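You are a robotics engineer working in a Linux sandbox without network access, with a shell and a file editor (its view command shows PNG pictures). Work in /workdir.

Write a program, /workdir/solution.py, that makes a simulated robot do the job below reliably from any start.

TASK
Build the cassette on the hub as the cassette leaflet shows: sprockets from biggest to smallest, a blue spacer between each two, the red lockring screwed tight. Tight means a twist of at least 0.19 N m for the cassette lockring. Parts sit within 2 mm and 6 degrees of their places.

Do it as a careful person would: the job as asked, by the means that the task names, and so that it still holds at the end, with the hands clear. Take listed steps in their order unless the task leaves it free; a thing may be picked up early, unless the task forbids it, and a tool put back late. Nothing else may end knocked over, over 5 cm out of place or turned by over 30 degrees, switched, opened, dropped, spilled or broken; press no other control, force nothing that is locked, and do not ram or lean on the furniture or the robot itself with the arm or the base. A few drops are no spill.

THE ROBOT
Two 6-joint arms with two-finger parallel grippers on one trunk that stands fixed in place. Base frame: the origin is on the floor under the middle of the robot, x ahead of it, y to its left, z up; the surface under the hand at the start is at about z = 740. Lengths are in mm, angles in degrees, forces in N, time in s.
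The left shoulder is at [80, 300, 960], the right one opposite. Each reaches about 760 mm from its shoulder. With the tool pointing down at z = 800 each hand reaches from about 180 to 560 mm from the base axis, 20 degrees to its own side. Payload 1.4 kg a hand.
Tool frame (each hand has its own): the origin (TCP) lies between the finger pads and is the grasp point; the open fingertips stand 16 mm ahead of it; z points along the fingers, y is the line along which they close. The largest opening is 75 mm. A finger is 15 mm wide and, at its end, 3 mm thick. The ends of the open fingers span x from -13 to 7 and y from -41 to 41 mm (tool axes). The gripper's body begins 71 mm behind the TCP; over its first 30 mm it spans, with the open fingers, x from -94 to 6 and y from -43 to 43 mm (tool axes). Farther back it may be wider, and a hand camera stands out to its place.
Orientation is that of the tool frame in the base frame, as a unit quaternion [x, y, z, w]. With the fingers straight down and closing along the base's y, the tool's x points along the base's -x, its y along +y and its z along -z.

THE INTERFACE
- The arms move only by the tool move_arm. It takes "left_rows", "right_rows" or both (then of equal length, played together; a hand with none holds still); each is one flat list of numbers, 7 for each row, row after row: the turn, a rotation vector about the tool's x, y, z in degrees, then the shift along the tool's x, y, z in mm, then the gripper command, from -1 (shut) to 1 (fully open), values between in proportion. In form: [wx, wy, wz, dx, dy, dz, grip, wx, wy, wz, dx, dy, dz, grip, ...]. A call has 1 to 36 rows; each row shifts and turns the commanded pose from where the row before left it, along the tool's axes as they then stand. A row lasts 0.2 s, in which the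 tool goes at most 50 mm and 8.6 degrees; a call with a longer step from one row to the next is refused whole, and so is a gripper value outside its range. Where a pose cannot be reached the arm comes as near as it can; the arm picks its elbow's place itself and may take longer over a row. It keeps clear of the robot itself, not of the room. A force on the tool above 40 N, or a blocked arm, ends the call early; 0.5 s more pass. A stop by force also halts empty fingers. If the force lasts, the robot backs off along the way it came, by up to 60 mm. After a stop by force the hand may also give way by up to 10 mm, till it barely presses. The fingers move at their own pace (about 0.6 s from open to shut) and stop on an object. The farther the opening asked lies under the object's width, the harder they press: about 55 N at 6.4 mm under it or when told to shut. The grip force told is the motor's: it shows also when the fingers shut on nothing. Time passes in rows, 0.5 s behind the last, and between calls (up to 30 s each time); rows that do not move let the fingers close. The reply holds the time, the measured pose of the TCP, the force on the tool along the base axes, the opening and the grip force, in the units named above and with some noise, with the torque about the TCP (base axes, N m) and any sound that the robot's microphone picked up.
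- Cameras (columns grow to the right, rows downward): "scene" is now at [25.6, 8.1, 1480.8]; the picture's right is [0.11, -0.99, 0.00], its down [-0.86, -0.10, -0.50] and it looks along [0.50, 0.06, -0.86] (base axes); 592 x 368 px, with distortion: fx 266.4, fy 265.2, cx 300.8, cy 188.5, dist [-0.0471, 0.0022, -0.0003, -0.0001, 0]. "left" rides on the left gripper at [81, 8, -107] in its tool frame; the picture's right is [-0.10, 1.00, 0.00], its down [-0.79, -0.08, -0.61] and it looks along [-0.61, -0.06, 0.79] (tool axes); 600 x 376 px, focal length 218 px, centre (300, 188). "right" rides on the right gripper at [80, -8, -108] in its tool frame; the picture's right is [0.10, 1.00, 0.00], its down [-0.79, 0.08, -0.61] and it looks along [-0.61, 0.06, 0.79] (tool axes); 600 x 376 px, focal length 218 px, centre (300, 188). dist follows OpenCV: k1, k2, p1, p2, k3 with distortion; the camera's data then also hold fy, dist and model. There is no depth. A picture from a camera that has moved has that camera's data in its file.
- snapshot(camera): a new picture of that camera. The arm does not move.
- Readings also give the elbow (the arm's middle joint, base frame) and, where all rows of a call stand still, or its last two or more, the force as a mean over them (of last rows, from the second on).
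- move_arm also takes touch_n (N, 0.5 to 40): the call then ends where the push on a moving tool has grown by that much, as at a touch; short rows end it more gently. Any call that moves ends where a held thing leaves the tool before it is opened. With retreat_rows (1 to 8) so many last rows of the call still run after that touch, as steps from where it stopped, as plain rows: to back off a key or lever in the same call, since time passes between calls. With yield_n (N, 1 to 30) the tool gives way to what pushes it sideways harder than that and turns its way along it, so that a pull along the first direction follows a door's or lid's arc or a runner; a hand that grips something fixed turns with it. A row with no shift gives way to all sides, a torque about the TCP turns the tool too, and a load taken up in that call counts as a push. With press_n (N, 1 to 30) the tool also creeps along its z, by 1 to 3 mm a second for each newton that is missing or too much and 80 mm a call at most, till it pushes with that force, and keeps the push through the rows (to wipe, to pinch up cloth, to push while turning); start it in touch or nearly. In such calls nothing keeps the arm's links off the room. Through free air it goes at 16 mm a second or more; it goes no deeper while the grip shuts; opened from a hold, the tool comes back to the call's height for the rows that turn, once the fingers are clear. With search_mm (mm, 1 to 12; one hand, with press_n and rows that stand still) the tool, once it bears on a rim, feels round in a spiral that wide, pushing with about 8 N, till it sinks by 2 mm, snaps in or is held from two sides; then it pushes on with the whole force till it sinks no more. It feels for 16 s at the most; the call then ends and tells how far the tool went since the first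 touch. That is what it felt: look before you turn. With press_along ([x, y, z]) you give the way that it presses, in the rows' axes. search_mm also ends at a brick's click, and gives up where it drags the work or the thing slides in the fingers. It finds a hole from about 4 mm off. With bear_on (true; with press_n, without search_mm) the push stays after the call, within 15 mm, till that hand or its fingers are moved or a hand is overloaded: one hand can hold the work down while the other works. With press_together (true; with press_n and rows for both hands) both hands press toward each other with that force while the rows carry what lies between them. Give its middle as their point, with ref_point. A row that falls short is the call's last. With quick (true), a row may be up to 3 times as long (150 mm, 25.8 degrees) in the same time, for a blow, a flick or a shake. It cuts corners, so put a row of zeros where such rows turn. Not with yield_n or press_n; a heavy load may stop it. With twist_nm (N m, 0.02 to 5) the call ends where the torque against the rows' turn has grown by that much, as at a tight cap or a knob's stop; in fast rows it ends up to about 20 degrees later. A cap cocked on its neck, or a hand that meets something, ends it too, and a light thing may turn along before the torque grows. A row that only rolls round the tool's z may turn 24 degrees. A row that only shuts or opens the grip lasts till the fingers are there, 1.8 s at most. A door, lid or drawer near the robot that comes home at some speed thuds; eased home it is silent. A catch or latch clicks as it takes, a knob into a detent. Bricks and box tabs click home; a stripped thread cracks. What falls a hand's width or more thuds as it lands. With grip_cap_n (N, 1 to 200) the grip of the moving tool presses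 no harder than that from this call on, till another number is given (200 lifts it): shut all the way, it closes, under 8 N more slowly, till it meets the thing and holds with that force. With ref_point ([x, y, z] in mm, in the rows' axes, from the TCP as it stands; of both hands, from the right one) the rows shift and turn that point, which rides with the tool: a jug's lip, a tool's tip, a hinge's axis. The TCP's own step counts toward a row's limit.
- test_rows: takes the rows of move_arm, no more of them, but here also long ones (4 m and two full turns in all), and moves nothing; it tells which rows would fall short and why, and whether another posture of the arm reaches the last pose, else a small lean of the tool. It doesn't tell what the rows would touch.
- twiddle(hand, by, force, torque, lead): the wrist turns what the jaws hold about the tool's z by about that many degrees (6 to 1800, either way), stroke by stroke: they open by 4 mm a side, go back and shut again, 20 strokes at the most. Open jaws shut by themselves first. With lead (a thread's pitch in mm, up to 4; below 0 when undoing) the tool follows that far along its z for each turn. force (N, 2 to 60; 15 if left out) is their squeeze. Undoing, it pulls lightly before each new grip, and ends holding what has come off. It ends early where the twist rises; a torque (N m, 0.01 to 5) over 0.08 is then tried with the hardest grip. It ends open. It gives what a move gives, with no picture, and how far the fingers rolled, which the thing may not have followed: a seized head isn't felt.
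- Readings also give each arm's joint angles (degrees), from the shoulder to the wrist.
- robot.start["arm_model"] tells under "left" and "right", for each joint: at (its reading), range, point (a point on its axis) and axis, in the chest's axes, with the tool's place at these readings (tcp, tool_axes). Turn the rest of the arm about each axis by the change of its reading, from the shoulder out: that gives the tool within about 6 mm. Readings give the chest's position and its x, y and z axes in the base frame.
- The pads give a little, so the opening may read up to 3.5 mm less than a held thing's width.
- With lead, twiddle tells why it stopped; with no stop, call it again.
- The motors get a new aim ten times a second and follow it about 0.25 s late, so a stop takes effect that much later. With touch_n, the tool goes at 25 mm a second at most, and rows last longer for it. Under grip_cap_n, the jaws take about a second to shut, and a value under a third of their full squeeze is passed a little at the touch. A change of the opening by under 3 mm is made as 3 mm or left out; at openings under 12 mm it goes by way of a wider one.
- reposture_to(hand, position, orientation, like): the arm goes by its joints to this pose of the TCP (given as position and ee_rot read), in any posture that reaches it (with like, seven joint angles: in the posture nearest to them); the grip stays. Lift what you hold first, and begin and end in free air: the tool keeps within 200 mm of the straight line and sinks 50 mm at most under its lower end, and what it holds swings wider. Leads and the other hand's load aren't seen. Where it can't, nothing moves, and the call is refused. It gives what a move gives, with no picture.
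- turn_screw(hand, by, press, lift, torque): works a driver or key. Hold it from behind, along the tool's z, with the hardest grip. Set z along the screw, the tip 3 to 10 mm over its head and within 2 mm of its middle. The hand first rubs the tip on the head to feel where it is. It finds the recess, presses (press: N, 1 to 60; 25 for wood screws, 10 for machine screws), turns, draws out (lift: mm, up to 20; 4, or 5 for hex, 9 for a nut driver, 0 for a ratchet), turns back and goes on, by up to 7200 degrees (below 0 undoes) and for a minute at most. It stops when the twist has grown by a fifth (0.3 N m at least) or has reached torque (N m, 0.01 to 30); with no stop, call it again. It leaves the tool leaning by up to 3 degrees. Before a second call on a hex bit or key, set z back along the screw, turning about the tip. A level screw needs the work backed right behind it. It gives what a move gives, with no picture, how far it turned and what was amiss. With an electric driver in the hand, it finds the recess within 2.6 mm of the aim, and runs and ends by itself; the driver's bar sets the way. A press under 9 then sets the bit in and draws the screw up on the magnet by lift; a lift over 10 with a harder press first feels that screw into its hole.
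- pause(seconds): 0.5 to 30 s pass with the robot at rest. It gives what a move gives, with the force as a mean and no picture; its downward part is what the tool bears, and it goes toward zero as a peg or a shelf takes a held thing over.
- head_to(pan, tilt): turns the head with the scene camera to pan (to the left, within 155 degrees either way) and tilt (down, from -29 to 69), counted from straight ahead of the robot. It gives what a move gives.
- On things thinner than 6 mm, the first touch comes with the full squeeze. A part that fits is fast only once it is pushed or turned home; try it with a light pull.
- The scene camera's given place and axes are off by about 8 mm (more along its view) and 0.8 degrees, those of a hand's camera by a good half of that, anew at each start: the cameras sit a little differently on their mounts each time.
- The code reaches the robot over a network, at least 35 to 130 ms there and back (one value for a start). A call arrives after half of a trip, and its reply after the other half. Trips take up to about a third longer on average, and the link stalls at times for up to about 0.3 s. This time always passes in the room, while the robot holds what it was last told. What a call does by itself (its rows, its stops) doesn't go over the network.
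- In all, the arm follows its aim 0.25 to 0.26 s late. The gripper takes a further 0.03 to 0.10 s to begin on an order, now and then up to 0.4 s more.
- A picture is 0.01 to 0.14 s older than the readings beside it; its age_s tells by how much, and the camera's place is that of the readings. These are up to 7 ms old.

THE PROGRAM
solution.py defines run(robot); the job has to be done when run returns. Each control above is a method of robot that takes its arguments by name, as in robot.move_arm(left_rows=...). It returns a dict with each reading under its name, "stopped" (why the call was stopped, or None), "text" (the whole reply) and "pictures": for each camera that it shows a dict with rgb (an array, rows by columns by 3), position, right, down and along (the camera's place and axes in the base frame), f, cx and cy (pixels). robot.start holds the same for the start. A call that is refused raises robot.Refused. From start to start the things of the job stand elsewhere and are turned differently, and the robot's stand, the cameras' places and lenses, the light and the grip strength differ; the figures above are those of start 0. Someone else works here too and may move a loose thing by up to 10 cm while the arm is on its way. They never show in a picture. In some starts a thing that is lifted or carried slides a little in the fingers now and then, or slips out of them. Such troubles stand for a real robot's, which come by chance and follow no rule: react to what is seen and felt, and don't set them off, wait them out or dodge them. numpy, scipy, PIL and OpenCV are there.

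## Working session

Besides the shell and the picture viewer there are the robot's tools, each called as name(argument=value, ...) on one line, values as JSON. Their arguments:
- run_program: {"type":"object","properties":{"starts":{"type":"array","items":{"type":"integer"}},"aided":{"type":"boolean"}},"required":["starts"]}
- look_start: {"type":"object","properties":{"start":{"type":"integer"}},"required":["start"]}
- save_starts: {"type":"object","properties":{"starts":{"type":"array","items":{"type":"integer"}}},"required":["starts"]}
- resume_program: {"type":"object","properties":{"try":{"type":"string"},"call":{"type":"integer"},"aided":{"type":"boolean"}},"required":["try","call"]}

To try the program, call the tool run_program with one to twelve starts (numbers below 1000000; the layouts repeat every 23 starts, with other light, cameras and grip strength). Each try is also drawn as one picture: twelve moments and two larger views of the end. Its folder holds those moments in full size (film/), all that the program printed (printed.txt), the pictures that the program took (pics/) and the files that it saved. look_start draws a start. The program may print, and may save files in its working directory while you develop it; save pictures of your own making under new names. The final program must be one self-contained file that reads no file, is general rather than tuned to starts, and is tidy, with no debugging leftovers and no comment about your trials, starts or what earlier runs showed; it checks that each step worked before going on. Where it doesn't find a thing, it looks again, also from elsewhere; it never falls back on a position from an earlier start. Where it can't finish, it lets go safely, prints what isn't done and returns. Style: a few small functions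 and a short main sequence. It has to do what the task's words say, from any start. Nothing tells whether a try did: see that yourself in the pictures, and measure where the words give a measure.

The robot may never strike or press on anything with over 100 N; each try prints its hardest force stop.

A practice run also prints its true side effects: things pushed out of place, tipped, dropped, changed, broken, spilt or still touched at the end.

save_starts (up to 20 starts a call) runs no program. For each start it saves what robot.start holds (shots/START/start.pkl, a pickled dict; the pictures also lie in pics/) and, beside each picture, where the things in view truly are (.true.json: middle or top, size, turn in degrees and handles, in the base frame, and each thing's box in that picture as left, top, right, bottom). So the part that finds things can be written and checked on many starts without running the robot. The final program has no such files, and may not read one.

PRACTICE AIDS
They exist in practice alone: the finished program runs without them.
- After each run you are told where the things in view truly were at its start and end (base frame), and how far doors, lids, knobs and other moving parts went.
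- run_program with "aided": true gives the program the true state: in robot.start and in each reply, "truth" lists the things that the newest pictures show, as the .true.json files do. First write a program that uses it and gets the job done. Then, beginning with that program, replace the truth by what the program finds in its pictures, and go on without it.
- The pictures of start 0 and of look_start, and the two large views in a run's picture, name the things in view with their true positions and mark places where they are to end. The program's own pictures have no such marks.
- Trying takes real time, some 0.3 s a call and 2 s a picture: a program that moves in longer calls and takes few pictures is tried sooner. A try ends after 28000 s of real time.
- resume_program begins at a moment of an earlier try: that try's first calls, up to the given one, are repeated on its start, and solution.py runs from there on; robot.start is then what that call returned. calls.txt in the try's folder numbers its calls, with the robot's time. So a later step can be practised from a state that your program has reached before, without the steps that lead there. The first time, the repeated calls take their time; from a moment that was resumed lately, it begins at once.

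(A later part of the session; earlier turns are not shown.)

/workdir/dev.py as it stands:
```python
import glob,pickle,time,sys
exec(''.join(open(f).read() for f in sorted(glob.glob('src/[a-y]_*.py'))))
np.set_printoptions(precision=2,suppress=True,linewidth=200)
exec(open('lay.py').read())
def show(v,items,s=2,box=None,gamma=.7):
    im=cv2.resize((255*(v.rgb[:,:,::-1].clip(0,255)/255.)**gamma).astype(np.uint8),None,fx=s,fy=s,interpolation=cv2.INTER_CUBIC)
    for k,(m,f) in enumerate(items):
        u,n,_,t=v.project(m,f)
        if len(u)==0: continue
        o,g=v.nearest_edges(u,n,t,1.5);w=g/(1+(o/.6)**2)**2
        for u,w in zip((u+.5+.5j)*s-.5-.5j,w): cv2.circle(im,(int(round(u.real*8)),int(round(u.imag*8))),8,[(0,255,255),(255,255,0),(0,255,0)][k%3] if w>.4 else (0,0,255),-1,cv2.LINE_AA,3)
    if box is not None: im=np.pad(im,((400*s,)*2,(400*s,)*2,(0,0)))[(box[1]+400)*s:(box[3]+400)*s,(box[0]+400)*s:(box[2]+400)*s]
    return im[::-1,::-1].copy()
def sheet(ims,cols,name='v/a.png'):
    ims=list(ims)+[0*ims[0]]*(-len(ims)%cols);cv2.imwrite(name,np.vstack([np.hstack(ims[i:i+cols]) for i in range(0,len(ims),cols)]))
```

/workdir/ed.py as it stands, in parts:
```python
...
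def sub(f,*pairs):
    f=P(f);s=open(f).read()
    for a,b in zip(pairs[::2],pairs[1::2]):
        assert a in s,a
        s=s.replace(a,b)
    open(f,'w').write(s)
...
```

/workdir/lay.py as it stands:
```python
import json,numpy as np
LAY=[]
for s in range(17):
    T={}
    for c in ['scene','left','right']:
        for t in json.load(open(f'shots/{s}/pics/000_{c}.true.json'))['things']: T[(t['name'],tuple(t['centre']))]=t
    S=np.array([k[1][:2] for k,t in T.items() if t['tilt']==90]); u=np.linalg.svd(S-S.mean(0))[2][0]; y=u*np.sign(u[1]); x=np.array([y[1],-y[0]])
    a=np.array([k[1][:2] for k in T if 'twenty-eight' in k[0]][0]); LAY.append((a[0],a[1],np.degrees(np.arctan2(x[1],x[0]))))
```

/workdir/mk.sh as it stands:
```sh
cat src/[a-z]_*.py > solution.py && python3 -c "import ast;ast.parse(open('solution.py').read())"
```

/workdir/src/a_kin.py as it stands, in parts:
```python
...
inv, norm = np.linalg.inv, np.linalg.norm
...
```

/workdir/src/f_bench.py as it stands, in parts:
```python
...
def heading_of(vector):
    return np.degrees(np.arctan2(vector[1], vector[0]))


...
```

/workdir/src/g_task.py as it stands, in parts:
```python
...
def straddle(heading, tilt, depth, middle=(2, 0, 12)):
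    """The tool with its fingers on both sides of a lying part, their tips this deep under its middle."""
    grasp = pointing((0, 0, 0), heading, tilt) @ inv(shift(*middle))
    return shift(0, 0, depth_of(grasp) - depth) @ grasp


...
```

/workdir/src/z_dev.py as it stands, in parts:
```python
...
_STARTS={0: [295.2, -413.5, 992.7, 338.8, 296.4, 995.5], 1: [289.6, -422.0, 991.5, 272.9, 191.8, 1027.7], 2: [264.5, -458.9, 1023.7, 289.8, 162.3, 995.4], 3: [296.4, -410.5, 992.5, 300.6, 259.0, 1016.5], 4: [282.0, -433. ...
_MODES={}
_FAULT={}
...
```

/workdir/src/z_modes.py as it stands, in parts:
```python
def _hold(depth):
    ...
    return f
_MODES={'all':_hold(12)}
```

```bash
cd /workdir && sed -n 1,300p src/g_task.py
```

```text
# ---------------------------------------------------------------- the steps

def scan_for_board(robot):
    for pan in None, 0, 25, -25:
        if pan is not None:
            robot.head_to(pan=pan, tilt=55)
        board, match = find_board(robot.snapshot(camera="scene")["pictures"]["scene"])
        log('  scan', pan, match, board[:2, 3], heading_of(board[:, 0]))
        if match > .2:
            return board
    raise Trouble("the green board is not to be seen")


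def calibrate(bench, arm, aside):
    """Learn from three views where a hand and its camera truly are. Tells whether the views fit the board."""
    side, pictures = SIDE[arm.hand], []
    arm.asked = 75
    for x, y, z, swing, tilt in (-200, 300, 950, 0, 15), (-170, 200, 900, -45, 15), (-160, 300, 850, 25, 25):
        bench.travel(arm, bench.facing(arm, np.array([x - aside, MAT[1] + side * y, z + aside]), tilt, side * swing))
        pictures.append(arm.snapshot())
    if arm.mount is arm.given_mount:
        arm.find_mount(pictures + [bench.robot.start["pictures"][arm.hand]])
    return arm.mount is not arm.given_mount and np.mean([bench.look(arm, picture).board_share for picture in pictures]) > .42 - aside / 400


def survey(bench, afresh):
    """Make sure of both hands' places; if their views don't fit, start over from what the scene camera shows."""
    for aside in 0, 15, 30:
        if afresh or aside:
            board = scan_for_board(bench.robot)
            for arm in bench.arms.values():
                arm.start_over(board)
        if all(calibrate(bench, arm, aside) for arm in bench.arms.values()):
            return
        park_both(bench)
    raise Trouble("the hand cameras don't show the board")


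def park_both(bench):
    """Take both hands out of the way, the upper one first."""
    for arm in sorted(bench.arms.values(), key=lambda arm: -arm.tool()[2, 3]):
        bench.park(arm)


def straddle(heading, tilt, depth, middle=(2, 0, 12)):
    """The tool with its fingers on both sides of a lying part, their tips this deep under its middle."""
    grasp = pointing((0, 0, 0), heading, tilt) @ inv(shift(*middle))
    return shift(0, 0, depth_of(grasp) - depth) @ grasp


def depth_of(grasp):
    return -place(grasp, np.array([6, 0, 16]))[2]


def shallow(grasp):
    """Whether the fingertips have to rest on what lies under the part."""
    return depth_of(grasp) < 0


def stands(frame):
    return abs(frame[2, 2]) < .5


def pinched(grasp):
    return abs(grasp[2, 1]) > .8


def grasps(part):
    """Ways to hold a part by its edges, as (cost, tool frame in the part's frame).

    A sprocket that is too wide for the fingers is held between its bore and its rim.
    Where there is no room under a part, upright fingers still get hold of its edges."""
    if stands(part.frame):
        styles = [(abs(tilt - 24) / 2 + lean ** 2 / 4, tilt, lean, part.depth) for tilt, lean in product((20, 26, 32, 35, 38), range(0, 13, 3))]
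    else:
        styles = [(abs(tilt - 12) / 2 + 5 * (part.depth - depth), tilt, 0, depth) for tilt in range(5, 46, 5)
                  for depth in {part.depth, min(part.depth, 7)}]
        styles += [(40 + 3 * tilt, tilt, 0, min(1.5, part.half - 2)) for tilt in range(0, 31, 5)]
    for (cost, tilt, lean, depth), angle in product(styles, range(0, 360, 5 if stands(part.frame) else 10)):
        if not part.wide:
            yield cost, straddle(angle, tilt, depth)
        for side in (1, -1) * part.wide:
            inner = turn(Z * (angle - 90 * side)) @ shift(0, side * 14, 0) @ turn(X * -side * lean)
            yield cost, inner @ straddle(0, tilt, depth, (-min(7.5, tilt / 2), 0, 0)) @ shift(0, side * part.width / 2, 0)


def strain(arm, *tools):
    """A cost for how near these poses bring the arm to its limits."""
    slack = arm.slack(*tools) if arm.slack(tools[-1]) > 2 else 0
    return abs(arm.solve(tools[0])) @ (.05, 0, 0, 0, .05, .1) - 1.5 * min(slack, 12) if slack > 2 else np.inf


def crowding(free):
    """A cost for how little room there is, by a test of whether a margin is free."""
    return 60 / (sum(map(free, (2, 5, 10, 15))) + .01) ** 1.5


def placements(bench, arm, grasp):
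    """Ways to hold the part over the hub, its notches over the ribs, as (cost, frame on the hub's axis)."""
    lowest = THREAD_TOP if bench.part.wide and not pinched(grasp) else bench.stack_top()
    for angle, droop in product(range(30, 390, 40 if bench.part.teeth else 20), (1, 2, 3, 4) if pinched(grasp) else (0,)):
        frame = turn(Z * angle) @ turn(np.cross(Z, grasp[:3, 2]) * droop)
        tools = [bench.hub(z) @ frame @ grasp for z in (ABOVE_HUB, lowest)]
        yield droop ** 2 / 2 + strain(arm, *tools, tools[1] @ shift(0, 0, -30 * pinched(grasp))), frame


def approach(bench, grasp):
    """The poses on the way to a grasp of the part; a shallow one ends just above it."""
    pose, depth = bench.pose(), depth_of(grasp)
    heights = depth + 15, depth + bench.part.half + 3 + 2 * (depth < 4), 3.5 * shallow(grasp)
    return [shift(0, 0, lift) @ pose @ shift(0, 0, height) @ grasp for lift, height in zip((15, 0, 0), heights)]


def ways_to_take(bench, arm):
    """Grasps with which a hand can both take the part and bring it to the hub, the easier ones first."""
    pose, options = bench.pose(), []
    crossing = max(0, (MAT[1] - pose[1, 3]) * SIDE[arm.hand]) / (2 if stands(pose) else 20)
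    for cost, grasp in grasps(bench.part):
        tools = approach(bench, grasp)
        cost += strain(arm, *tools) + crossing
        if cost < np.inf:
            cost += 15 * sum(norm(difference(tool, tools[-1])) < 15 for tool in bench.part.tried)
            options.append((cost, grasp, tools))
    for cost, grasp, tools in sorted(options, key=itemgetter(0)):
        if bench.clear(arm, tools[-1], 2, True):
            cost += min(cost for cost, _ in placements(bench, arm, grasp))
            cost += crowding(lambda margin: all(bench.clear(arm, tool, margin, True) for tool in tools))
            if cost < IMPOSSIBLE:
                yield cost, arm, grasp


def reach_for_part(bench):
    """Bring a hand near the part, for the easiest grasp to which there is a free way."""
    options = [option for arm in bench.arms.values() for option in islice(ways_to_take(bench, arm), 40)]
    for _, arm, grasp in sorted(options, key=itemgetter(0)):
        bench.park(arm.other)
        arm.asked, tools = bench.part.opening, approach(bench, grasp)
        path = bench.route(arm, tools[0])
        if path:
            log('  plan', arm.hand, np.degrees(np.arcsin(grasp[2, :2])), 'depth %.1f' % depth_of(grasp), arm.solve(tools[-1]), 'cost %.0f' % _)
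            bench.part.tried.append(tools[-1])
            arm.follow(path)
            return arm, grasp
    raise Trouble("no hand reaches it")


def see_part(bench, arm):
    if not bench.see(arm):
        raise Trouble("it is not where it should be")


def see_hub(bench, arm):
    for doubt in 0, 1, 4:
        bench.belief.loosen("hub", doubt * np.array([2, 8, 8]))
        if bench.look(arm).hub_share > .25:
            return
    raise Trouble("the hub is not to be seen")


def take(bench):
    part = bench.part
    arm, grasp = reach_for_part(bench)
    for stage, tolerance in (1, 2.5), (2, 1.2), (2, 1.5):
        see_part(bench, arm)
        arm.settle(approach(bench, grasp)[stage], tolerance)
    if shallow(grasp):
        arm.follow([arm.bearing(bench.pose() @ grasp, -push * Z) for push in (0, 0, 1, 3, 5)], free=False)
        arm.weight = -5
        log('   pressed', difference(bench.pose() @ grasp, arm.tool()))
    arm.grip(0, 22 if part.wide else 100)
    if abs(arm.opening - part.width) > 8:
        raise Trouble("the fingers missed it")
    held = inv(arm.tool()) @ bench.pose()
    held[1, 3] = inv(grasp)[1, 3]
    bench.expect(part, arm.tool() @ held, SLIP + (0, 0, 4 * part.wide, 0, part.wide, 0), arm)
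    lift_out(arm)
    see_part(bench, arm)


def lift_out(arm):
    """Lift the held part straight up; if it jams, let it go."""
    start = arm.tool()
    arm.follow([arm.solve(shift(0, 0, z) @ start) for z in range(0, 33, 4)], free=False)
    log('   lifted', (arm.tool() - start)[:3, 3], arm.opening)
    if arm.tool()[2, 3] < start[2, 3] + 18:
        arm.glide(start, free=False)
        arm.let_go(14)
        raise Trouble("it is stuck")


def on_hub(bench):
    """How far the part is from the hub's axis, and how high."""
    x, y, z = (inv(bench.hub()) @ bench.pose())[:3, 3]
    return np.hypot(x, y), z


def rim_grasp(part, arm, angle):
    return turn(Z * angle) @ shift(max(part.radius + 3, 44), 0, 0) @ turn(Y * -90) @ turn(Z * 90 * SIDE[arm.hand])


def at_rim(bench, grasp):
    """The level tool for a pinch of the part, which may lie askew."""
    pose = bench.pose()
    level, rim = turn(Z * heading_of(pose[:3, 0])), -grasp[:3, 2] * (bench.part.radius - 6)
    return shift(*place(pose, rim) - place(level, rim)) @ level @ grasp


def pinches(bench, arms):
    for arm, angle in product(arms, range(0, 360, 3)):
        grasp = rim_grasp(bench.part, arm, angle)
        tool = at_rim(bench, grasp)
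        cost = strain(arm, tool, tool @ shift(0, 0, -40))
        if cost < np.inf and not bench.solid(place(tool, hand_points(24)), 2, [arm.other] * (len(arms) == 1)).any():
            yield cost / 2 + min(cost for cost, _ in placements(bench, arm, grasp)), (arm, grasp)


def pinch(bench):
    """Take a wide sprocket by its faces, from the other hand or from the top of the hub."""
    part, giver = bench.part, bench.holder
    arm, grasp = best(pinches(bench, [giver.other] if giver else bench.arms.values()))
    log('  plan', arm.hand, arm.solve(at_rim(bench, grasp)))
    if not giver:
        bench.park(arm)
        bench.watch(arm.other, bench.hub(SPLINE_TOP)[:3, 3])
    arm.asked = 24
    bench.travel(arm, at_rim(bench, grasp) @ shift(0, 0, -40))
    for back, tolerance in (20, 2.5), (0, 1.5):
        bench.look(arm)
        arm.settle(at_rim(bench, grasp) @ shift(0, 0, -back), tolerance)
    bench.look(arm)
    arm.grip(0)
    if not .5 < arm.opening < 4:
        raise Trouble("the fingers missed its rim")
    see_part(bench, arm.other)
    bench.expect(part, bench.pose(), [3, 3, 3, 2, 2, 2], arm)
    if giver:
        giver.grip(part.opening)
        giver.lift(30)


def carry(bench):
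    """Bring the part over the hub, so that the other hand can reach a wide sprocket's rim."""
    part, arm = bench.part, bench.holder
    grasp = inv(bench.pose()) @ arm.tool()
    taker = place(rim_grasp(part, arm.other, -90 * SIDE[arm.hand]), hand_points(24))

    def nearness(frame):
        return crowding(lambda margin: not in_hand(place(inv(frame @ grasp), taker), arm.opening, 8 + 2 * margin).any())

    frame = best((cost + (nearness(frame) if part.wide else 0), frame) for cost, frame in placements(bench, arm, grasp))
    bench.park(arm.other)
    for ahead in range(0, 40, 12):
        bench.travel(arm, shift(ahead, 0, 0) @ bench.hub(ABOVE_HUB) @ frame @ grasp)
        see_part(bench, arm)
        if not part.wide or any(cost < IMPOSSIBLE for cost, _ in pinches(bench, [arm.other])):
            break


def spiral(reach):
    """Steps that feel round for the way onto the hub, as (nudge of the part from where it rests, push)."""
    for t in np.linspace(0, 1, int(6 + 4 * reach)):
        size = reach * np.sin(np.pi * t ** 1.5)
        yield np.r_[Z * size * np.sin(9 * t), polar(size, (400 + 150 * reach) * t) - .5 * Z], -(.7 + t ** 3) * Z


def hook(ahead, reach):
    """Steps in which a ring's near side dips past the ledge and is pushed against the hub, which centres it."""
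    side = np.cross(ahead, Z)
    for t in np.linspace(0, 1, 14):
        tilt, back, push = (np.interp(t, (.1, .4, .6, 1), values) for values in ((8, 8, 8, 0), (2, 0, 0, 0), (0, .8, .8, .3)))
        yield np.r_[side * tilt, -back * ahead - (.7 + t) * Z], reach * push * (ahead + .4 * np.sin(14 * t) * side) - (.7 + t ** 3) * Z


def thread_on(bench, watcher):
    """Lower the held part over the hub and feel for the way in. Tells whether it sank past its resting height."""
    part, arm = bench.part, bench.holder
    frame = best(placements(bench, arm, inv(bench.pose()) @ arm.tool()))
    at = lambda z, step=np.zeros(6): bench.hub(part.rest + z) @ nudge(step) @ frame @ inv(bench.pose()) @ arm.tool()
    for attempt, reach in enumerate((2, 2.5, 3.5, 4.5)):
        steps = list(spiral(reach) if part.teeth else hook(polar(1, heading_of(-at(0)[:, 0])), reach))
        first = steps[0][0] * (1, 1, 1, 1, 1, 0)
        for z, tolerance in (max(0, THREAD_TOP - part.rest) + 7, 1.5), (5, 1), (4, 1.2):
            if on_hub(bench)[1] > part.rest + z or z < 6:
                see_part(bench, watcher)
                arm.settle(at(z, first), tolerance)
        path = [arm.solve(at(z, first)) for z in (2, 1, 0)] + [arm.bearing(at(0, step), push) for step, push in steps]
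        arm.follow(path + [arm.bearing(at(-2), -2.5 * Z)], free=False)
        log('   spiral')
        bench.see(watcher)
        if threaded(bench):
            log('   force', arm.reply[arm.hand + '_gripper_force'], 'attempts', attempt + 1)
            return True
    return False


def slide_down(arm, drop):
    down = shift(0, 0, -drop) @ arm.tool()
    for push in range(4):
```

```bash
cd /workdir && sed -n 300,570p src/g_task.py
```

```text
    for push in range(4):
        if arm.tool()[2, 3] > down[2, 3] + 1.5:
            arm.follow([arm.bearing(tool, -.5 * push * Z) for tool in between(arm.tool(), down, 3 if push else 7)], free=False)
            log('   down', (arm.tool() - down)[:3, 3])


def put_on(bench):
    """Slide the held part onto the hub and let it go. A hand that pinches can't see it, so the other one watches."""
    part, arm = bench.part, bench.holder
    watcher, seat = arm.other if part.wide else arm, bench.seat()
    if part.wide:
        bench.watch(watcher, bench.hub(SPLINE_TOP)[:3, 3])
    see_hub(bench, watcher)
    room_to_sink = part.rest - seat > 4
    if not thread_on(bench, watcher) and room_to_sink:
        raise Trouble("it doesn't go onto the hub")
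    slide_down(arm, (arm.tool()[2, 3] if part.wide else on_hub(bench)[1]) - seat - (5.5 if bench.stack else 3))
    bench.expect(part, bench.seated(), RELEASED)
    arm.let_go(4 if part.wide else 12)
    if part.wide:
        arm.glide(arm.tool() @ shift(0, 0, -42), 5, free=False)
    arm.lift(20 if part.wide else 930 - arm.tool()[2, 3])
    see_part(bench, watcher)
    if not threaded(bench):
        raise Trouble("it has not gone onto the hub")


def threaded(bench):
    """Whether the part lies round the hub, with no side of it caught on top."""
    (offset, z), rest = on_hub(bench), bench.part.rest
    highest = z + 18 * np.sin(np.radians(max(0, slant(bench) - 2.5)))
    return offset < 5 and slant(bench) < 20 and bench.stack_top() - 3 < highest < rest - min(2.5, .6 + .2 * (rest - bench.seat()))


def slant(bench):
    return np.degrees(np.arccos(bench.pose()[2, 2].clip(-1, 1)))


def press_home(bench):
    """See that the part lies on the stack; push it down with both fingertips while it doesn't."""
    part, seat = bench.part, bench.seat()
    for push in 0, 4, 8:
        if push:
            normal, span = bench.pose()[:3, 2], min(62, 2 * part.radius - 10) if part.teeth else 38
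            tools = [(arm, bench.hub(seat) @ straddle(angle, tilt, -part.half - 2, (6, 0, 16)))
                     for arm, angle, tilt in product(bench.arms.values(), range(0, 360, 10), range(10, 41, 10))]
            arm, tool = best((strain(arm, shift(0, 0, ABOVE_HUB - seat) @ tool, tool) - 200 * abs(normal @ tool[:3, 1]), (arm, tool)) for arm, tool in tools)
            bench.park(arm.other)
            arm.asked = span + 10
            bench.travel(arm, shift(0, 0, ABOVE_HUB - seat) @ tool)
            for z in THREAD_TOP, on_hub(bench)[1] + 6:
                bench.look(arm)
                arm.settle(shift(0, 0, z - seat) @ tool)
            arm.grip(span)
            arm.follow([arm.solve(frame) for frame in between(arm.tool(), tool, 8)] + [arm.bearing(tool, -push * Z)], free=False)
            arm.let_go(10)
            arm.lift(930 - arm.tool()[2, 3])
            bench.expect(part, bench.seated(), RELEASED)
            see_part(bench, arm)
        if on_hub(bench)[1] < seat + 1.8 and slant(bench) < 5:
            log('   SEATED %.2f %.1f' % (on_hub(bench)[1] - seat, slant(bench)))
            return
    raise Trouble("it doesn't slide down to its place")


def screw_tight(bench):
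    """Turn the lockring, stroke by stroke, till the twist stands well above what the free turning showed."""
    part, z, twists = bench.part, on_hub(bench)[1], [.14] * 5 + [.3]
    ahead = lambda arm: heading_of(bench.hub()[:3, 3] - arm.shoulder[:3, 3])
    at = lambda arm, angle, lift=0: shift(*bench.hub()[:2, 3], z + lift) @ straddle(ahead(arm) + angle, 22, min(5, z - SPLINE_TOP - 1.8))
    sweep = lambda arm: [angle for angle in range(80, -81, -8) if arm.slack(at(arm, angle, 3)) > 2]
    arm = best((norm(difference(arm.tool(), at(arm, 0))) / 50 - len(sweep(arm)), arm) for arm in bench.arms.values() if sweep(arm))
    bench.park(arm.other)
    arm.asked, angle = 54, 0
    bench.travel(arm, at(arm, angle, 20))
    for _ in range(14):
        angles = sweep(arm)
        arm.follow([arm.solve(at(arm, a, 3)) for a in np.linspace(angle, angles[0], len(angles))])
        bench.see(arm)
        z, angle = on_hub(bench)[1], angles[0]
        arm.settle(at(arm, angle))
        arm.grip(0, 40)
        if abs(arm.opening - part.width) > 5:
            raise Trouble("the fingers missed it")
        tight = lambda: min(twists[-2:]) > np.median(twists) + .32
        while angle > angles[-1] and not tight():
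            start, angle = angle, max(angles[-1], angle - (4 if max(twists[-2:]) > np.median(twists) + .1 else 24))
            arm.follow([arm.bearing(at(arm, a), -.5 * Z) for a in np.arange(angle, start, 6)[::-1]], free=False)
            twists.append(arm.reply[arm.hand + "_ft_torque"][2])
            log('   turn', angle, (arm.tool() - at(arm, angle))[:3, 3], arm.reply[arm.hand + '_ft_torque'], arm.reply[arm.hand + '_contact_force'], arm.opening)
        arm.let_go(13)
        if tight():
            arm.lift(35)
            see_part(bench, arm)
            if on_hub(bench)[1] > RING_HOME + 1.8:
                raise Trouble("it is tight before it is down")
            return
    raise Trouble("it doesn't get tight")


# ---------------------------------------------------------------- finding a lost part

def lying_places(bench, arm, picture):
    """Frames at which something round and of the part's size seems to lie."""
    part = bench.part
    view = View(dict(picture, rgb=cv2.GaussianBlur(picture["rgb"], (0, 0), 2 if part.teeth else .5)))
    outline = (ring_model(part.radius - 5, 16.8, 0, ANY) if part.teeth else part.model[part.model[:, 7] != ANY])[::2]
    grid = np.array(list(product(range(-400, 110, 4), range(-700, 470, 4), (745, 765))), float)
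    sight = arm.camera()[:3, 3] - grid
    grid = grid[view.inside[view.index(view.pixel(place(inv(arm.camera()), grid)))] & (sight[:, 2] > .45 * norm(sight, axis=1))]
    pixels, ahead = (view.pixel(place(inv(arm.camera()), grid[:, None] + outline[:, :3] + step * outline[:, 3:6])) for step in (0, .1))
    scores = view.agreement(pixels, -1j * np.exp(1j * np.angle(ahead - pixels)), int(outline[0, 7]), 1.5)
    scores = (np.tanh(8 * scores) * view.inside[view.index(pixels)]).mean(1)
    for other in bench.waiting[1:]:
        scores[norm(grid - other.frame[:3, 3], axis=1) < 30] = -1
    for _ in range(10 * bool(len(grid))):
        spot = grid[scores.argmax()]
        scores[norm(grid - spot, axis=1) < 35] = -1
        yield shift(*spot)


def possible(bench, arm, frame):
    """Whether a sighting can be true: not seen edge on, not one of the other parts, and not inside the hub."""
    eye, points = (inv(frame) @ arm.camera())[:3, 3], place(frame, bench.part.model[:, :3])
    others = [(inv(frame) @ other.frame)[:3, 3] for other in bench.waiting[1:]]
    mistaken = any(norm(other) < 60 and norm(np.cross(other, eye)) < 18 * norm(eye) for other in others)
    return eye[2] > .33 * norm(eye) and not mistaken and bench.solid(points[points[:, 2] > 775], -2, ()).sum() < 9


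def best_sighting(bench, arm, frames, view):
    """The share of the part's edges that the best fit near any of these frames finds, and its frame."""
    part, fits = bench.part, [(0, frames[0])]
    for frame, angle in product(frames, range(0, 360 if part.teeth else 1, 40)):
        frame = frame @ turn(Z * angle)
        fit = view.fit(bench.visible(arm, part.model, frame), inv(arm.camera()) @ frame, np.diag([8, 8, 10, 4, 4, 6]) ** 2)
        if possible(bench, arm, frame @ nudge(fit.nudge)):
            fits.append((fit.share, frame @ nudge(fit.nudge)))
    return max(fits, key=itemgetter(0))


def look_at(bench, frame):
    """Take a picture of the face of a part at this frame."""
    arm = bench.arms["left" if frame[1, 3] > MAT[1] else "right"]
    bench.park(arm.other)
    bench.watch(arm, place(frame, 60 * Z) - 60 * Z)
    return arm, arm.snapshot()


def sightings(bench, last):
    """Look at one spot after the other, and at what seems to be the part again from near."""
    hub = bench.hub(SPLINE_TOP)
    frames = [last, bench.part.home] + [bench.hub(z) @ turn(Z * 30) for z in np.linspace(bench.stack_top(), bench.part.rest + 2, 4)]
    spots = [last if stands(last) else shift(*last[:2, 3], 830)] * int(norm((last - hub)[:2, 3]) > 90)
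    spots += [shift(0, y, 0) @ hub for y in (20, -20)] + [shift(x, MAT[1] + y, 850) for x in (-60, -260) for y in (120, -120, 350, -350)]
    for spot in spots:
        arm, picture = look_at(bench, spot)
        view = bench.look(arm, picture)
        share, frame = best_sighting(bench, arm, frames + list(lying_places(bench, arm, picture)), view)
        log('  sighting %.2f' % share, frame[:3, 3], np.degrees(frame[:2, 2]))
        if share > .35:
            arm, picture = look_at(bench, frame)
            yield best_sighting(bench, arm, [frame], bench.look(arm, picture))


def locate(bench):
    """Search for the part on the hub, in its place on the board, and wherever it may have fallen."""
    last, found = bench.pose(), []
    bench.expect(bench.part, np.eye(4), NUDGED)
    for share, frame in sightings(bench, last):
        log('  FOUND %.2f' % share, frame[:3, 3], np.degrees(frame[:2, 2]))
        if share > .4:
            found.append((-share, frame))
        if share > .5 or sum(norm((frame - other)[:3, 3]) < 4 for _, other in found) > 1:
            break
    bench.expect(bench.part, best(found) if found else last, NUDGED)
    if not found:
        raise Trouble("it is nowhere to be seen")


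def withdraw(bench, arm):
    """Open a hand that is near things, and draw it back along its fingers."""
    if arm.asked == 0:
        arm.let_go(14)
    if not bench.clear(arm, arm.tool(), 30):
        arm.glide(arm.tool() @ shift(0, 0, -40), free=False)
        arm.lift(15)


def set_down(bench):
    """Lower the held part onto what is under it, and let it go."""
    arm = bench.holder
    if not arm:
        return
    drop = next(drop for drop in range(0, 1000, 2) if not bench.clear(arm, shift(0, 0, -drop - 2) @ arm.tool(), 1))
    arm.lift(-drop)
    bench.expect(bench.part, bench.pose(), NUDGED)
    withdraw(bench, arm)


def free_hands(bench):
    """Draw back each hand that doesn't hold the part any more."""
    if bench.holder and (bench.holder.asked or bench.holder.opening < .5):
        bench.expect(bench.part, bench.pose(), NUDGED)
    for arm in bench.arms.values():
        if arm is not bench.holder:
            withdraw(bench, arm)


# ---------------------------------------------------------------- the job

def fit_part(bench):
    """Bring the part in work from wherever it is to its place."""
    part = bench.part
    if bench.holder or not threaded(bench):
        if not bench.holder and not (part.wide and on_hub(bench)[0] < 15):
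            take(bench)
        if bench.holder and not pinched(inv(part.frame)):
            carry(bench)
        if part.wide and not (bench.holder and pinched(inv(part.frame))):
            pinch(bench)
        put_on(bench)
    (screw_tight if part is bench.waiting[-1] else press_home)(bench)


def regroup(bench, retry):
    """Get ready for another try; every second time the part is taken afresh."""
    free_hands(bench)
    if retry % 2 == 0:
        set_down(bench)
    if not bench.holder:
        park_both(bench)
        survey(bench, False)
        locate(bench)


def works(step, bench, *arguments):
    """Tell whether a step works, and print why if it doesn't."""
    try:
        step(bench, *arguments)
        return True
    except (Trouble, bench.robot.Refused) as trouble:
        print(f"{bench.part.name}: {trouble}" if bench.part else trouble)
        report(bench, trouble)
        return False


def add_part(bench, part):
    bench.expect(part, part.home, [2, 2, 4, .5, 2, 1] if part.wide else [.5, .5, 3, 2, 2, .3])
    for retry in range(7):
        if (retry == 0 or works(regroup, bench, retry)) and works(fit_part, bench):
            return bench.stack_up()
    raise Trouble("it could not be fitted")


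def build(bench):
    for part in list(bench.waiting):
        add_part(bench, part)


def run(robot):
    bench = Bench(robot)
    if works(survey, bench, True) and works(build, bench):
        print("The cassette is built and its lockring is tight.")
        log('DONE')
    else:
        print("Not done:", ", ".join(part.name for part in bench.waiting))
        works(free_hands, bench)
        works(set_down, bench)
    works(park_both, bench)
```

```bash
cd /workdir && cat plan.py && cat t17.py && cat ed.py && cat sm.py
```

```text
from dev import *
import dev,os;dev.log=lambda *a:None
def fake(s):
    r=type('R',(),{})();r.start=pickle.load(open(f'shots/{s}/start.pkl','rb'));x,y,a=LAY[s]
    b=Bench(r)
    for arm in b.arms.values(): arm.shoulder=inv(shift(x,y,0)@turn(Z*a))@arm.shoulder
    for arm in b.arms.values(): arm.note(chain(arm.hand,[SIDE[arm.hand]*20,0,90,70,0,0])[-1])
    return b
if __name__=='__main__':
  out=[]
  def fo(self,path,**k):
      d=abs(np.diff([self.joints,*path],axis=0)).max();self.note(chain(self.hand,in_range(path[-1]))[-1]);self.opening=self.asked or (1.6 if self.opening==24 or self.opening<2 else b.part.width)
      if d>14: out.append('JUMP%d'%d)
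  Arm.follow=fo;Bench.see=Bench.look=lambda *a:True
  def lg(*a):
      if 'travel' in a[0] and a[3]>60: out.append(f'{a[1]}{a[3]}')
      if 'plan' in a[0] and len(a)>3: q=a[4];out.append(a[1][0].upper()+'t%.0fl%.0f'%tuple(abs(a[2]))+'k%.0f'%np.minimum((q-LIMITS[:,0])*(1,1,.4,1,1,1),LIMITS[:,1]-q).min())
      elif 'plan' in a[0]: q=a[2];out.append('p%.0f'%np.minimum((q-LIMITS[:,0])*(1,1,.4,1,1,1),LIMITS[:,1]-q).min())
  dev.log=lg;dev.OFF=float(os.environ.get('OFF',0));Arm.grip=lambda s,o,f=0:(setattr(s,'asked',o),s.follow([s.joints]))
  for s in map(int,sys.argv[1:]):
    b=fake(s);t=time.time();out=[]
    while b.waiting:
        p=b.waiting[0];b.expect(p,p.frame,np.ones(6))
        if p.wide or os.environ.get('ALL'):
          out.append('| '+(str(p.teeth) if p.teeth else p.name[0]))
          try:
            take(b);carry(b)
            if p.wide: pinch(b);b.watch(b.holder.other,b.hub(SPLINE_TOP)[:3,3])
          except Trouble as e: out.append(f'!!{e}')
        b.expect(p,b.hub(b.stack_top()+1),SLIP);b.stack_up()
    print(s,' '.join(out),round(time.time()-t),flush=True)
# wall grip table: phase of the inner finger against the notches, opening
from rp import *
rows=[]
for r in sys.argv[1:]:
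  for d in sorted(glob.glob(f'runs/{r}_start*')):
    L=open(d+'/log.txt').read().split('\n');T=pickle.load(open(d+'/trace.pkl','rb'))
    for i,l in enumerate(L):
        if '== carry' in l and 'tooth' in l and 'lifted' in ' '.join(L[i-6:i]):
            c=int(l[1:l.index('|')])
            try: b=load(d,c)
            except Exception: continue
            p=b.part;a=b.holder
            if not p.wide or not a: continue
            g=inv(b.pose())@a.tool();s=np.sign(-(inv(g))[1,3]);out=g[:3,1]*s
            ph=(heading_of(out))%40-20;dep=-place(g,np.array([6,-s*a.opening/2,16]))[2]
            j=next((j for j in range(i+1,len(L)) if '== put_on' in L[j] or 'TROUBLE' in L[j] or 'grip (' in L[j]),len(L)-2);c2=int(L[j][1:L[j].index('|')])
            w=[e['w'] for e in T if e['hand']==a.hand and c-3<=e['call']<=c2 and e['g']>5]
            ih=[np.array(re.findall(r'-?\d+\.\d*',x.split('inhand')[1]),float) for x in L[i-3:j] if 'inhand' in x]
            rows.append((ph,d[5:].replace('_start','/'),p.teeth,a.hand[0],abs(np.degrees(np.arcsin(g[2,:2]))),dep,a.opening-p.radius+13.9,min(w)-a.opening,norm(ih[-1]-ih[0]),'DROP'*('left the tool' in L[j])))
pickle.dump(rows,open('v/wg.pkl','wb'))
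R=np.array([(r[0],r[2],r[5],r[6],r[7],r[8],r[4][0]) for r in rows])
for lo in range(-20,20,4):
    m=(R[:,0]>=lo)&(R[:,0]<lo+4)
    if m.any(): print(lo,m.sum(),'depth',R[m,2].mean().round(1),'open',np.percentile(R[m,3],[10,50,90]).round(1),'shrink',R[m,4].min().round(1),'moved',np.percentile(R[m,5],[50,90]).round(1),'teeth',sorted(set(R[m,1].astype(int).tolist())))
for r in rows:
    if r[9] or r[8]>4 or r[7]<-.8: print(*[np.round(x,1) if not isinstance(x,str) else x for x in r])
def P(f): return f if '.' in f else f'src/{f}.py'
def sub(f,*pairs):
    f=P(f);s=open(f).read()
    for a,b in zip(pairs[::2],pairs[1::2]):
        assert a in s,a
        s=s.replace(a,b)
    open(f,'w').write(s)
def cut(f,a,b,new):
    f=P(f);s=open(f).read();i=s.index(a);j=s.index(b,i+1) if b else len(s);open(f,'w').write(s[:i]+new+s[j:])
# sm.py RUN : one line per start
import sys,glob,re
for d in sorted(glob.glob(f'runs/{sys.argv[1]}_start*'),key=lambda d:int(d.split('start')[1])):
    o=[];tr=[]
    for l in open(d+'/log.txt'):
        c=l[1:l.index('|')]
        if '== add_part' in l: n=l.split('add_part ')[1].strip();o.append(n[:2] if 'tooth' in n else n[0]+n[-1])
        elif 'attempts' in l and l.split()[-1]!='1': o[-1]+='x'+l.split()[-1]
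        elif 'TROUBLE' in l or 'EXC' in l: o+=o==[] and [''] or [];o[-1]+='!';tr.append('    '+re.sub(r"[(),']|Trouble|-tooth sprocket|TROUBLE ",'',l.strip())[:190])
        elif 'FOUND' in l: tr.append('    '+l.strip()[:150])
        elif 'DONE' in l: o.append('DONE')
        elif 'END' in l: o.append(l.strip())
    print(d.split('start')[1]+':',' '.join(o));[print(t) for t in tr]
```

```bash
cd /workdir && python3 t17.py 029 032 2>&1 | head -70
```

```text
-20 16 depth 11.4 open [-0.   0.4  0.5] shrink -0.5 moved [0.3 0.5] teeth [17, 19, 23, 25, 28]
-16 20 depth 11.7 open [-0.1  0.1  0.5] shrink -0.4 moved [0.5 1.4] teeth [17, 23, 25]
-12 5 depth 9.1 open [-1.1 -1.1 -0. ] shrink -0.4 moved [0.6 2.2] teeth [17, 25]
-8 6 depth 12.7 open [-1.3 -1.1 -1. ] shrink -0.2 moved [0.4 8.9] teeth [17, 19, 21]
-4 20 depth 11.3 open [-1.8 -1.6 -1.2] shrink -0.4 moved [0.4 2.7] teeth [17, 19, 21]
0 25 depth 11.8 open [-1.8 -1.4 -1.2] shrink -0.4 moved [0.3 0.9] teeth [19, 21, 23]
4 16 depth 11.7 open [-1.4 -1.  -0.8] shrink -2.3 moved [0.2 0.6] teeth [17, 23, 25, 28]
8 15 depth 11.8 open [-0.7 -0.2  0.1] shrink -1.4 moved [0.3 0.9] teeth [17, 23, 25, 28]
12 14 depth 10.7 open [-0.6 -0.2  0.2] shrink -0.5 moved [0.3 1.5] teeth [19, 25, 28]
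16 1 depth 11.8 open [0.6 0.6 0.6] shrink -0.2 moved [0.4 0.4] teeth [28]
2.9 029/23 19 l [37.5  6. ] 11.8 -1.4 -0.3 4.3 
7.3 029/24 28 l [31.9  4.2] 10.9 -0.7 -2.3 15.8 
-4.5 029/30 19 l [51.7  2. ] 18.7 -1.2 0.0 15.6 
11.1 032/16 28 l [31.7  3.2] 12.2 -0.0 0.0 0.0 DROP
13.3 032/69 25 l [37.8  6.7] 11.1 -0.2 0.0 0.0 DROP
-15.2 032/71 17 r [37.6  5.9] 11.2 0.1 -0.4 18.8 
15.5 032/78 28 l [32.2  3.9] 11.0 0.1 0.0 0.1 DROP
9.7 032/82 23 r [35.1  3. ] 11.6 -0.1 -1.4 4.2 
```

```bash
cd /workdir && cp -r src old/src_035 && python3 - <<'E'
from ed import *
sub('g_task',"""            yield cost, inner @ straddle(0, tilt, depth""","""            off_notch = np.interp(abs(angle % 40 - 20), (0, 5, 10), (0, 6, 30))
            yield cost + off_notch, inner @ straddle(0, tilt, depth""",
"is held between its bore and its rim.","is held between its bore, best at a notch, and its rim.")
sub('g_task',"'cost %.0f' % _)","'cost %.0f' % _, heading_of(grasp[:3, 1] * np.sign(-inv(grasp)[1, 3])) % 40 - 20)")
sub('plan.py',"""+'k%.0f'%np.minimum""","""+'n%.0f'%a[6]+'k%.0f'%np.minimum""")
sub('z_modes',"_MODES={'all':_hold(12)}","_MODES={}")
E
sh mk.sh; cat dev.py | head -20; (python3 plan.py 0 1 2 3 4 5 6 7 8 > v/p1.txt & python3 plan.py 9 10 11 12 13 14 15 16 > v/p2.txt; wait); cat v/p1.txt v/p2.txt
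```

```text
import glob,pickle,time,sys
exec(''.join(open(f).read() for f in sorted(glob.glob('src/[a-y]_*.py'))))
np.set_printoptions(precision=2,suppress=True,linewidth=200)
exec(open('lay.py').read())
def show(v,items,s=2,box=None,gamma=.7):
    im=cv2.resize((255*(v.rgb[:,:,::-1].clip(0,255)/255.)**gamma).astype(np.uint8),None,fx=s,fy=s,interpolation=cv2.INTER_CUBIC)
    for k,(m,f) in enumerate(items):
        u,n,_,t=v.project(m,f)
        if len(u)==0: continue
        o,g=v.nearest_edges(u,n,t,1.5);w=g/(1+(o/.6)**2)**2
        for u,w in zip((u+.5+.5j)*s-.5-.5j,w): cv2.circle(im,(int(round(u.real*8)),int(round(u.imag*8))),8,[(0,255,255),(255,255,0),(0,255,0)][k%3] if w>.4 else (0,0,255),-1,cv2.LINE_AA,3)
    if box is not None: im=np.pad(im,((400*s,)*2,(400*s,)*2,(0,0)))[(box[1]+400)*s:(box[3]+400)*s,(box[0]+400)*s:(box[2]+400)*s]
    return im[::-1,::-1].copy()
def sheet(ims,cols,name='v/a.png'):
    ims=list(ims)+[0*ims[0]]*(-len(ims)%cols);cv2.imwrite(name,np.vstack([np.hstack(ims[i:i+cols]) for i in range(0,len(ims),cols)]))
0 | 28 Lt32l3n5k5 l80 p14 | 25 Lt37l9n5k11 p13 | 23 Rt38l3n0k12 p8 | 21 Rt38l6n0k10 r80 p9 | 19 Lt38l6n0k10 p14 | 17 Rt38l6n0k6 p9 37
1 | 28 Lt32l3n5k4 l80 p12 | 25 Lt38l6n5k9 p13 | 23 Rt38l3n0k11 p11 | 21 Rt38l6n0k9 r80 p12 | 19 Lt38l6n0k12 p13 | 17 Rt37l9n5k14 p12 38
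2 | 28 Lt20l6n0k11 l80 p6 | 25 Lt35l3n5k14 p7 | 23 Rt38l6n0k12 p19 | 21 Rt37l9n0k6 r80 p19 | 19 Lt38l3n0k14 p9 | 17 Rt37l9n5k9 p18 36
3 | 28 Lt20l9n0k8 l80 p18 | 25 Lt26l6n0k10 p18 | 23 Rt38l6n5k12 p10 | 21 Rt38l3n0k9 r80 p11 | 19 Lt38l6n0k13 p19 | 17 Rt26l9n0k6 p11 38
4 | 28 Lt32l3n5k4 l80 p9 | 25 Lt38l6n5k12 p9 | 23 Rt38l6n0k11 p12 | 21 Rt37l9n0k7 r80 p12 | 19 Lt38l6n0k13 p11 | 17 Rt37l9n5k8 p12 37
5 | 28 Lt20l6n-5k6 l80 p14 | 25 Lt26l6n0k8 p15 | 23 Rt38l6n5k10 p12 | 21 Rt38l6n0k8 r80 p12 | 19 Lt38l6n0k14 p17 | 17 Rt37l9n5k10 p12 36
6 | 28 Lt32l3n5k4 l80 p5 | 25 Lt38l6n5k13 p6 | 23 Rt38l3n5k5 p14 | 21 Rt37l12n5k11 r80 p14 | 19 Lt38l6n0k13 p5 | 17 r120 Rt37l12n-5k10 r100 p16 36
7 | 28 Lt32l3n0k5 l80 p10 | 25 Lt38l3n0k11 p11 | 23 Rt26l3n0k16 p22 | 21 Rt38l3n0k13 r80 p20 | 19 Lt35l3n-5k16 p13 | 17 Rt38l6n0k15 p21 36
8 | 28 Lt32l3n5k5 l80 p14 | 25 Lt38l6n5k6 p15 | 23 Rt38l3n0k13 p9 | 21 Rt38l6n0k11 r80 p9 | 19 Lt38l6n0k11 p15 | 17 Rt38l6n0k7 p9 37
9 | 28 Lt32l3n5k3 l80 p18 | 25 Lt38l6n5k13 p19 | 23 Rt38l3n0k14 p11 | 21 Rt38l3n0k12 r80 p11 | 19 Lt38l6n0k13 p19 | 17 Rt38l6n0k11 p11 38
10 | 28 Lt32l3n5k4 l80 p11 | 25 Lt38l6n5k13 p11 | 23 Rt38l6n0k13 p13 | 21 Rt37l9n0k9 r80 p13 | 19 Lt38l6n0k13 p11 | 17 Rt37l9n5k10 p13 37
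11 | 28 Lt20l9n0k7 l80 p19 | 25 Lt26l6n0k8 p20 | 23 Rt38l3n5k11 p11 | 21 Rt38l3n0k13 r80 p11 | 19 Lt38l6n0k12 p19 | 17 Rt38l6n0k9 p11 38
12 | 28 Lt32l3n5k3 l80 p14 | 25 Lt38l6n5k15 p15 | 23 Rt38l6n0k12 p13 | 21 Rt38l6n0k9 r80 p13 | 19 Lt38l6n0k15 p17 | 17 Rt37l9n5k13 p14 37
13 | 28 Lt32l3n5k4 l80 p16 | 25 Lt37l9n-5k10 p16 | 23 Rt38l6n0k13 p5 | 21 Rt38l3n0k7 r80 p5 | 19 Lt38l6n5k6 p17 | 17 Rt37l9n5k14 p5 36
14 | 28 Lt20l9n0k6 l80 p12 | 25 Lt38l6n5k14 p11 | 23 Rt38l6n5k9 p12 | 21 Rt37l9n0k8 r80 p12 | 19 Lt38l6n0k13 p13 | 17 r120 Rt37l9n-5k14 r120 p12 36
15 | 28 Lt32l3n5k3 l80 p17 | 25 Lt38l6n5k10 p16 | 23 Rt38l3n0k12 p10 | 21 Rt38l3n0k10 r80 p11 | 19 Lt38l6n0k11 p19 | 17 Rt38l6n0k9 p11 36
16 | 28 Lt35l3n15k9 l80 p21 | 25 Lt35l6n-5k14 p20 | 23 Rt38l3n5k12 p8 | 21 Rt38l3n0k14 r80 p8 | 19 Lt38l6n0k8 p20 | 17 Rt38l6n0k10 p8 38
```

```bash
cd /workdir && ls -d runs/035* && for d in runs/035*; do echo $d; grep -E "HOLD|plan|TROUBLE|inhand" $d/log.txt | cut -c1-220 | sed 's/nudge \[[^]]*\]//' ; done | head -80
```

```text
runs/035_start16
runs/035_start69
runs/035_start78
runs/035_start16
[14|37] plan left [-32. -3.] depth 13.2 [-11. 48.4 118.4 -64.4 -15.4 109.9] cost 1
[25|54] part 0.59  at [ -0.2 -0.7 843.4] tilt [-57.3 -0.1] phase 1.1 inhand [ -2. -36.1 7. ] [-0.2 0.2 0.1]
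[27|62] part 0.50  ONHUB [ 0.9 5.6 920.8] tilt [-0.6 -0.5] phase -0.8 inhand [ -1.9 -36.2 6.9] [-0.1 0. 0.2]
[27|62] part 0.50  ONHUB [ 0.9 5.6 920.8] tilt [-0.6 -0.5] phase -0.8 inhand [ -1.9 -36.2 6.8] [-0.1 0. 0.2]
[27|62] part 0.49  ONHUB [ 0.9 5.6 920.8] tilt [-0.6 -0.5] phase -0.8 inhand [ -1.9 -36.2 6.8] [-0.1 0. 0.2]
[28|66] HOLD 22 46.3 19.6
[29|66] part 0.49  ONHUB [ 0.9 5.5 920.5] tilt [-0.8 -0.5] phase -0.7 inhand [ -1.9 -36.2 6.8] [-0.1 -0.1 0.2]
[29|66] part 0.48  ONHUB [ 0.9 5.5 920.5] tilt [-0.7 -0.5] phase -0.7 inhand [ -1.9 -36.2 6.8] [-0.1 -0.1 0.2]
[29|66] part 0.48  ONHUB [ 0.9 5.5 920.5] tilt [-0.8 -0.5] phase -0.7 inhand [ -1.9 -36.1 6.8] [-0.1 -0.1 0.2]
[30|70] HOLD 22 46.3 19.8
[31|70] part 0.53  ONHUB [ 0.9 5.4 920.3] tilt [-0.8 -0.6] phase -0.6 inhand [ -1.9 -36.1 6.9] [-0.2 -0.1 0.1]
[32|75] HOLD 16 46.3 20.8
[33|75] part 0.50  ONHUB [ 0.8 5.3 920.2] tilt [-0.9 -0.5] phase -0.6 inhand [ -1.9 -36.2 6.8] [-0.1 -0.1 0.1]
[33|75] part 0.50  ONHUB [ 0.8 5.3 920.3] tilt [-0.9 -0.5] phase -0.6 inhand [ -1.9 -36.2 6.8] [-0.1 -0.1 0.1]
[33|75] part 0.50  ONHUB [ 0.8 5.3 920.2] tilt [-0.9 -0.5] phase -0.6 inhand [ -1.9 -36.2 6.8] [-0.1 -0.1 0.1]
[34|79] HOLD 12 46.5 10.9
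[35|79] part 0.46  ONHUB [ 1. 5.4 919.7] tilt [-1. -0.6] phase -0.3 inhand [ -1.9 -36.1 6.9] [-0.1 -0.3 0.2]
[35|79] part 0.46  ONHUB [ 1. 5.4 919.7] tilt [-1. -0.6] phase -0.3 inhand [ -1.9 -36.1 6.8] [-0.1 -0.3 0.2]
[35|79] part 0.46  ONHUB [ 1. 5.4 919.7] tilt [-1. -0.6] phase -0.3 inhand [ -1.9 -36.1 6.8] [-0.1 -0.3 0.2]
[36|84] HOLD 9 46.5 11.5
[37|84] part 0.50  ONHUB [ 1. 5.3 919.5] tilt [-1. -0.6] phase -0.2 inhand [ -2. -36.1 7. ] [-0.2 -0.3 0.2]
[37|84] part 0.51  ONHUB [ 1.1 5.3 919.4] tilt [-1. -0.7] phase -0.1 inhand [ -2. -36.1 7.1] [-0.2 -0.3 0.1]
[37|84] part 0.51  ONHUB [ 1.1 5.3 919.4] tilt [-1. -0.6] phase -0.1 inhand [ -2. -36.1 7.1] [-0.2 -0.3 0.1]
[39|87] TROUBLE 28-tooth sprocket [] Trouble("the left arm's move ended early (stopped in row 3 (left hand): the held thing left the tool; the commanded pose is now the measured one)")
[42|90] plan left [-32. -3.] depth 13.0 [ 31.3 54.8 107. -60.9 -60.1 105. ] cost -0
[52|109] part 0.59  at [ 0.9 247.9 836.2] tilt [-57.3 0.1] phase -9.0 inhand [ -1.6 -33.2 8.6] [ 1. -0.2 0.2]
[54|118] part 0.45  ONHUB [ 0.2 -0.1 919.2] tilt [0.3 0. ] phase -0.8 inhand [ -1.3 -33.3 8.2] [ 1.6 -0.1 0.2]
[54|118] part 0.45  ONHUB [ 0.1 -0.1 919.2] tilt [0.3 0.1] phase -0.8 inhand [ -1.3 -33.3 8.2] [ 1.6 -0.1 0.2]
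[54|118] part 0.45  ONHUB [ 0.1 -0.1 919.2] tilt [0.3 0.1] phase -0.8 inhand [ -1.2 -33.3 8.1] [ 1.6 -0.1 0.2]
[55|122] HOLD 22 39.3 20.4
[56|122] part 0.43  ONHUB [ -0.9 -0.4 918. ] tilt [ 0. -0.9] phase -1.6 inhand [ -0.4 -33.4 8.4] [ 1.3 -0.2 1.3]
[56|122] part 0.43  ONHUB [ -0.9 -0.5 918. ] tilt [ 0. -0.9] phase -1.7 inhand [ -0.5 -33.5 8.5] [ 1.4 -0.2 1.4]
[56|122] part 0.43  ONHUB [ -0.8 -0.5 917.9] tilt [ 0. -0.9] phase -1.7 inhand [ -0.5 -33.5 8.6] [ 1.4 -0.2 1.4]
[57|127] HOLD 22 39.3 20.5
[58|127] part 0.40  ONHUB [ -0.9 -0.5 917.9] tilt [ 0.1 -0.9] phase -1.7 inhand [ -0.3 -33.5 8.4] [ 1.3 -0.1 1.4]
[58|127] part 0.41  ONHUB [ -0.9 -0.6 917.9] tilt [ 0.1 -0.9] phase -1.7 inhand [ -0.4 -33.6 8.5] [ 1.4 -0.1 1.4]
[58|127] part 0.41  ONHUB [ -0.8 -0.7 917.8] tilt [ 0.1 -0.9] phase -1.7 inhand [ -0.5 -33.6 8.6] [ 1.4 -0.1 1.4]
[59|131] HOLD 16 39.3 16.2
[60|131] part 0.42  ONHUB [ -0.6 -0.3 917.8] tilt [ 0.1 -1. ] phase -1.6 inhand [ -0.4 -33.5 8.5] [ 1.3 -0.1 1.4]
[60|131] part 0.42  ONHUB [ -0.6 -0.3 917.8] tilt [ 0. -1.] phase -1.6 inhand [ -0.5 -33.5 8.6] [ 1.3 -0.1 1.4]
[60|131] part 0.43  ONHUB [ -0.5 -0.4 917.8] tilt [ 0. -1.] phase -1.7 inhand [ -0.5 -33.5 8.6] [ 1.3 -0.1 1.4]
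[61|136] HOLD 12 39.3 15.9
[62|136] part 0.43  ONHUB [ -0.6 -0.3 917.8] tilt [ 0.1 -1.1] phase -1.5 inhand [ -0.5 -33.5 8.6] [ 1.2 -0.1 1.3]
[62|136] part 0.43  ONHUB [ -0.6 -0.3 917.8] tilt [ 0.1 -1.1] phase -1.5 inhand [ -0.5 -33.5 8.6] [ 1.2 -0.1 1.3]
[62|136] part 0.43  ONHUB [ -0.6 -0.3 917.8] tilt [ 0.1 -1.1] phase -1.6 inhand [ -0.5 -33.5 8.6] [ 1.2 -0.1 1.3]
[63|140] HOLD 9 39.3 10.8
[64|140] part 0.40  ONHUB [ -0.8 -0.8 917.7] tilt [ 0.1 -1.2] phase -1.6 inhand [ -0.4 -33.5 8.5] [ 1.3 -0.1 1.4]
[64|140] part 0.40  ONHUB [ -0.8 -0.8 917.7] tilt [ 0.1 -1.2] phase -1.6 inhand [ -0.3 -33.4 8.4] [ 1.3 -0. 1.4]
[64|140] part 0.40  ONHUB [ -0.9 -0.8 917.7] tilt [ 0.1 -1.2] phase -1.6 inhand [ -0.3 -33.4 8.4] [ 1.3 -0. 1.4]
[65|145] HOLD 7 39.3 11.2
[66|148] HOLD 5 39.5 6.4
[67|152] HOLD 4 39.5 6.6
[68|156] HOLD 3 39.5 6.5
[69|159] HOLD 2 39.5 5.4
[70|163] HOLD 1 39.5 5.5
runs/035_start69
[14|34] plan left [-37.9 -3. ] depth 13.2 [-20.4 44.1 122.9 -64. -10.5 110.7] cost 3
[29|54] part 0.53  at [ 0.4 -0.1 839.5] tilt [-57.3 0.3] phase -1.8 inhand [ -1.7 -36.3 8.3] [-0.9 -0.6 -0.8]
[31|62] part 0.58  ONHUB [ -0.9 2.7 922.1] tilt [-0.4 -0.5] phase -0.4 inhand [ -1.5 -36.3 8. ] [-0.9 -0.6 -0.7]
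[32|66] HOLD 22 43.6 18.4
[33|66] part 0.13 FAIL  ONHUB [ -0.7 3.2 921.1] tilt [-0.4 -0.6] phase -0.3 inhand [ -1.5 -36.3 8. ] [-0.9 -0.6 -0.7]
[33|66] part 0.58  ONHUB [ 3.3 0.4 915.4] tilt [-18.1 2.5] phase 2.9 inhand [ -1.9 -36.4 15.5] [ -7.4 -18.1 0.7]
[34|70] HOLD 22 43.6 18.1
[35|70] part 0.59  ONHUB [ 2.9 0.5 914.7] tilt [-18.1 2.5] phase 2.8 inhand [ -1.5 -36.6 15.9] [ -7.5 -18.1 0.7]
[36|75] HOLD 16 43.6 18.5
[37|75] part 0.59  ONHUB [ 2.8 0.5 914.6] tilt [-18.2 2.5] phase 2.8 inhand [ -1.5 -36.7 16. ] [ -7.5 -18.1 0.7]
[38|79] HOLD 12 43.8 12.0
[39|79] part 0.59  ONHUB [ 3.1 0.1 914.2] tilt [-18.2 2.7] phase 3.0 inhand [ -1.6 -36.7 16. ] [ -7.5 -18.3 0.6]
[40|83] HOLD 9 43.8 11.7
[41|83] part 0.59  ONHUB [ 3.3 -0.1 914.2] tilt [-18.2 2.8] phase 3.0 inhand [ -1.6 -36.7 16.1] [ -7.5 -18.3 0.7]
[42|87] HOLD 7 44.0 6.5
[43|90] HOLD 5 44.0 6.1
[44|94] HOLD 4 44.0 6.3
[45|98] HOLD 3 44.0 6.6
[46|101] HOLD 2 44.0 5.6
[47|105] HOLD 1 44.0 5.7
[50|108] plan left [-37.8 -6. ] depth 14.0 [ 27.9 46.6 123.4 -65.4 -60.4 110.7] cost 16
[61|127] part 0.46  at [ -0.9 247.5 833.4] tilt [-57.3 0.1] phase -4.7 inhand [ -0.8 -33. 8.1] [ 0.2 -0.2 -0.1]
[61|127] part 0.46  at [ -0.9 247.5 833.4] tilt [-57.3 0.1] phase -4.8 inhand [ -0.8 -33. 8.1] [ 0.2 -0.2 -0.1]
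```

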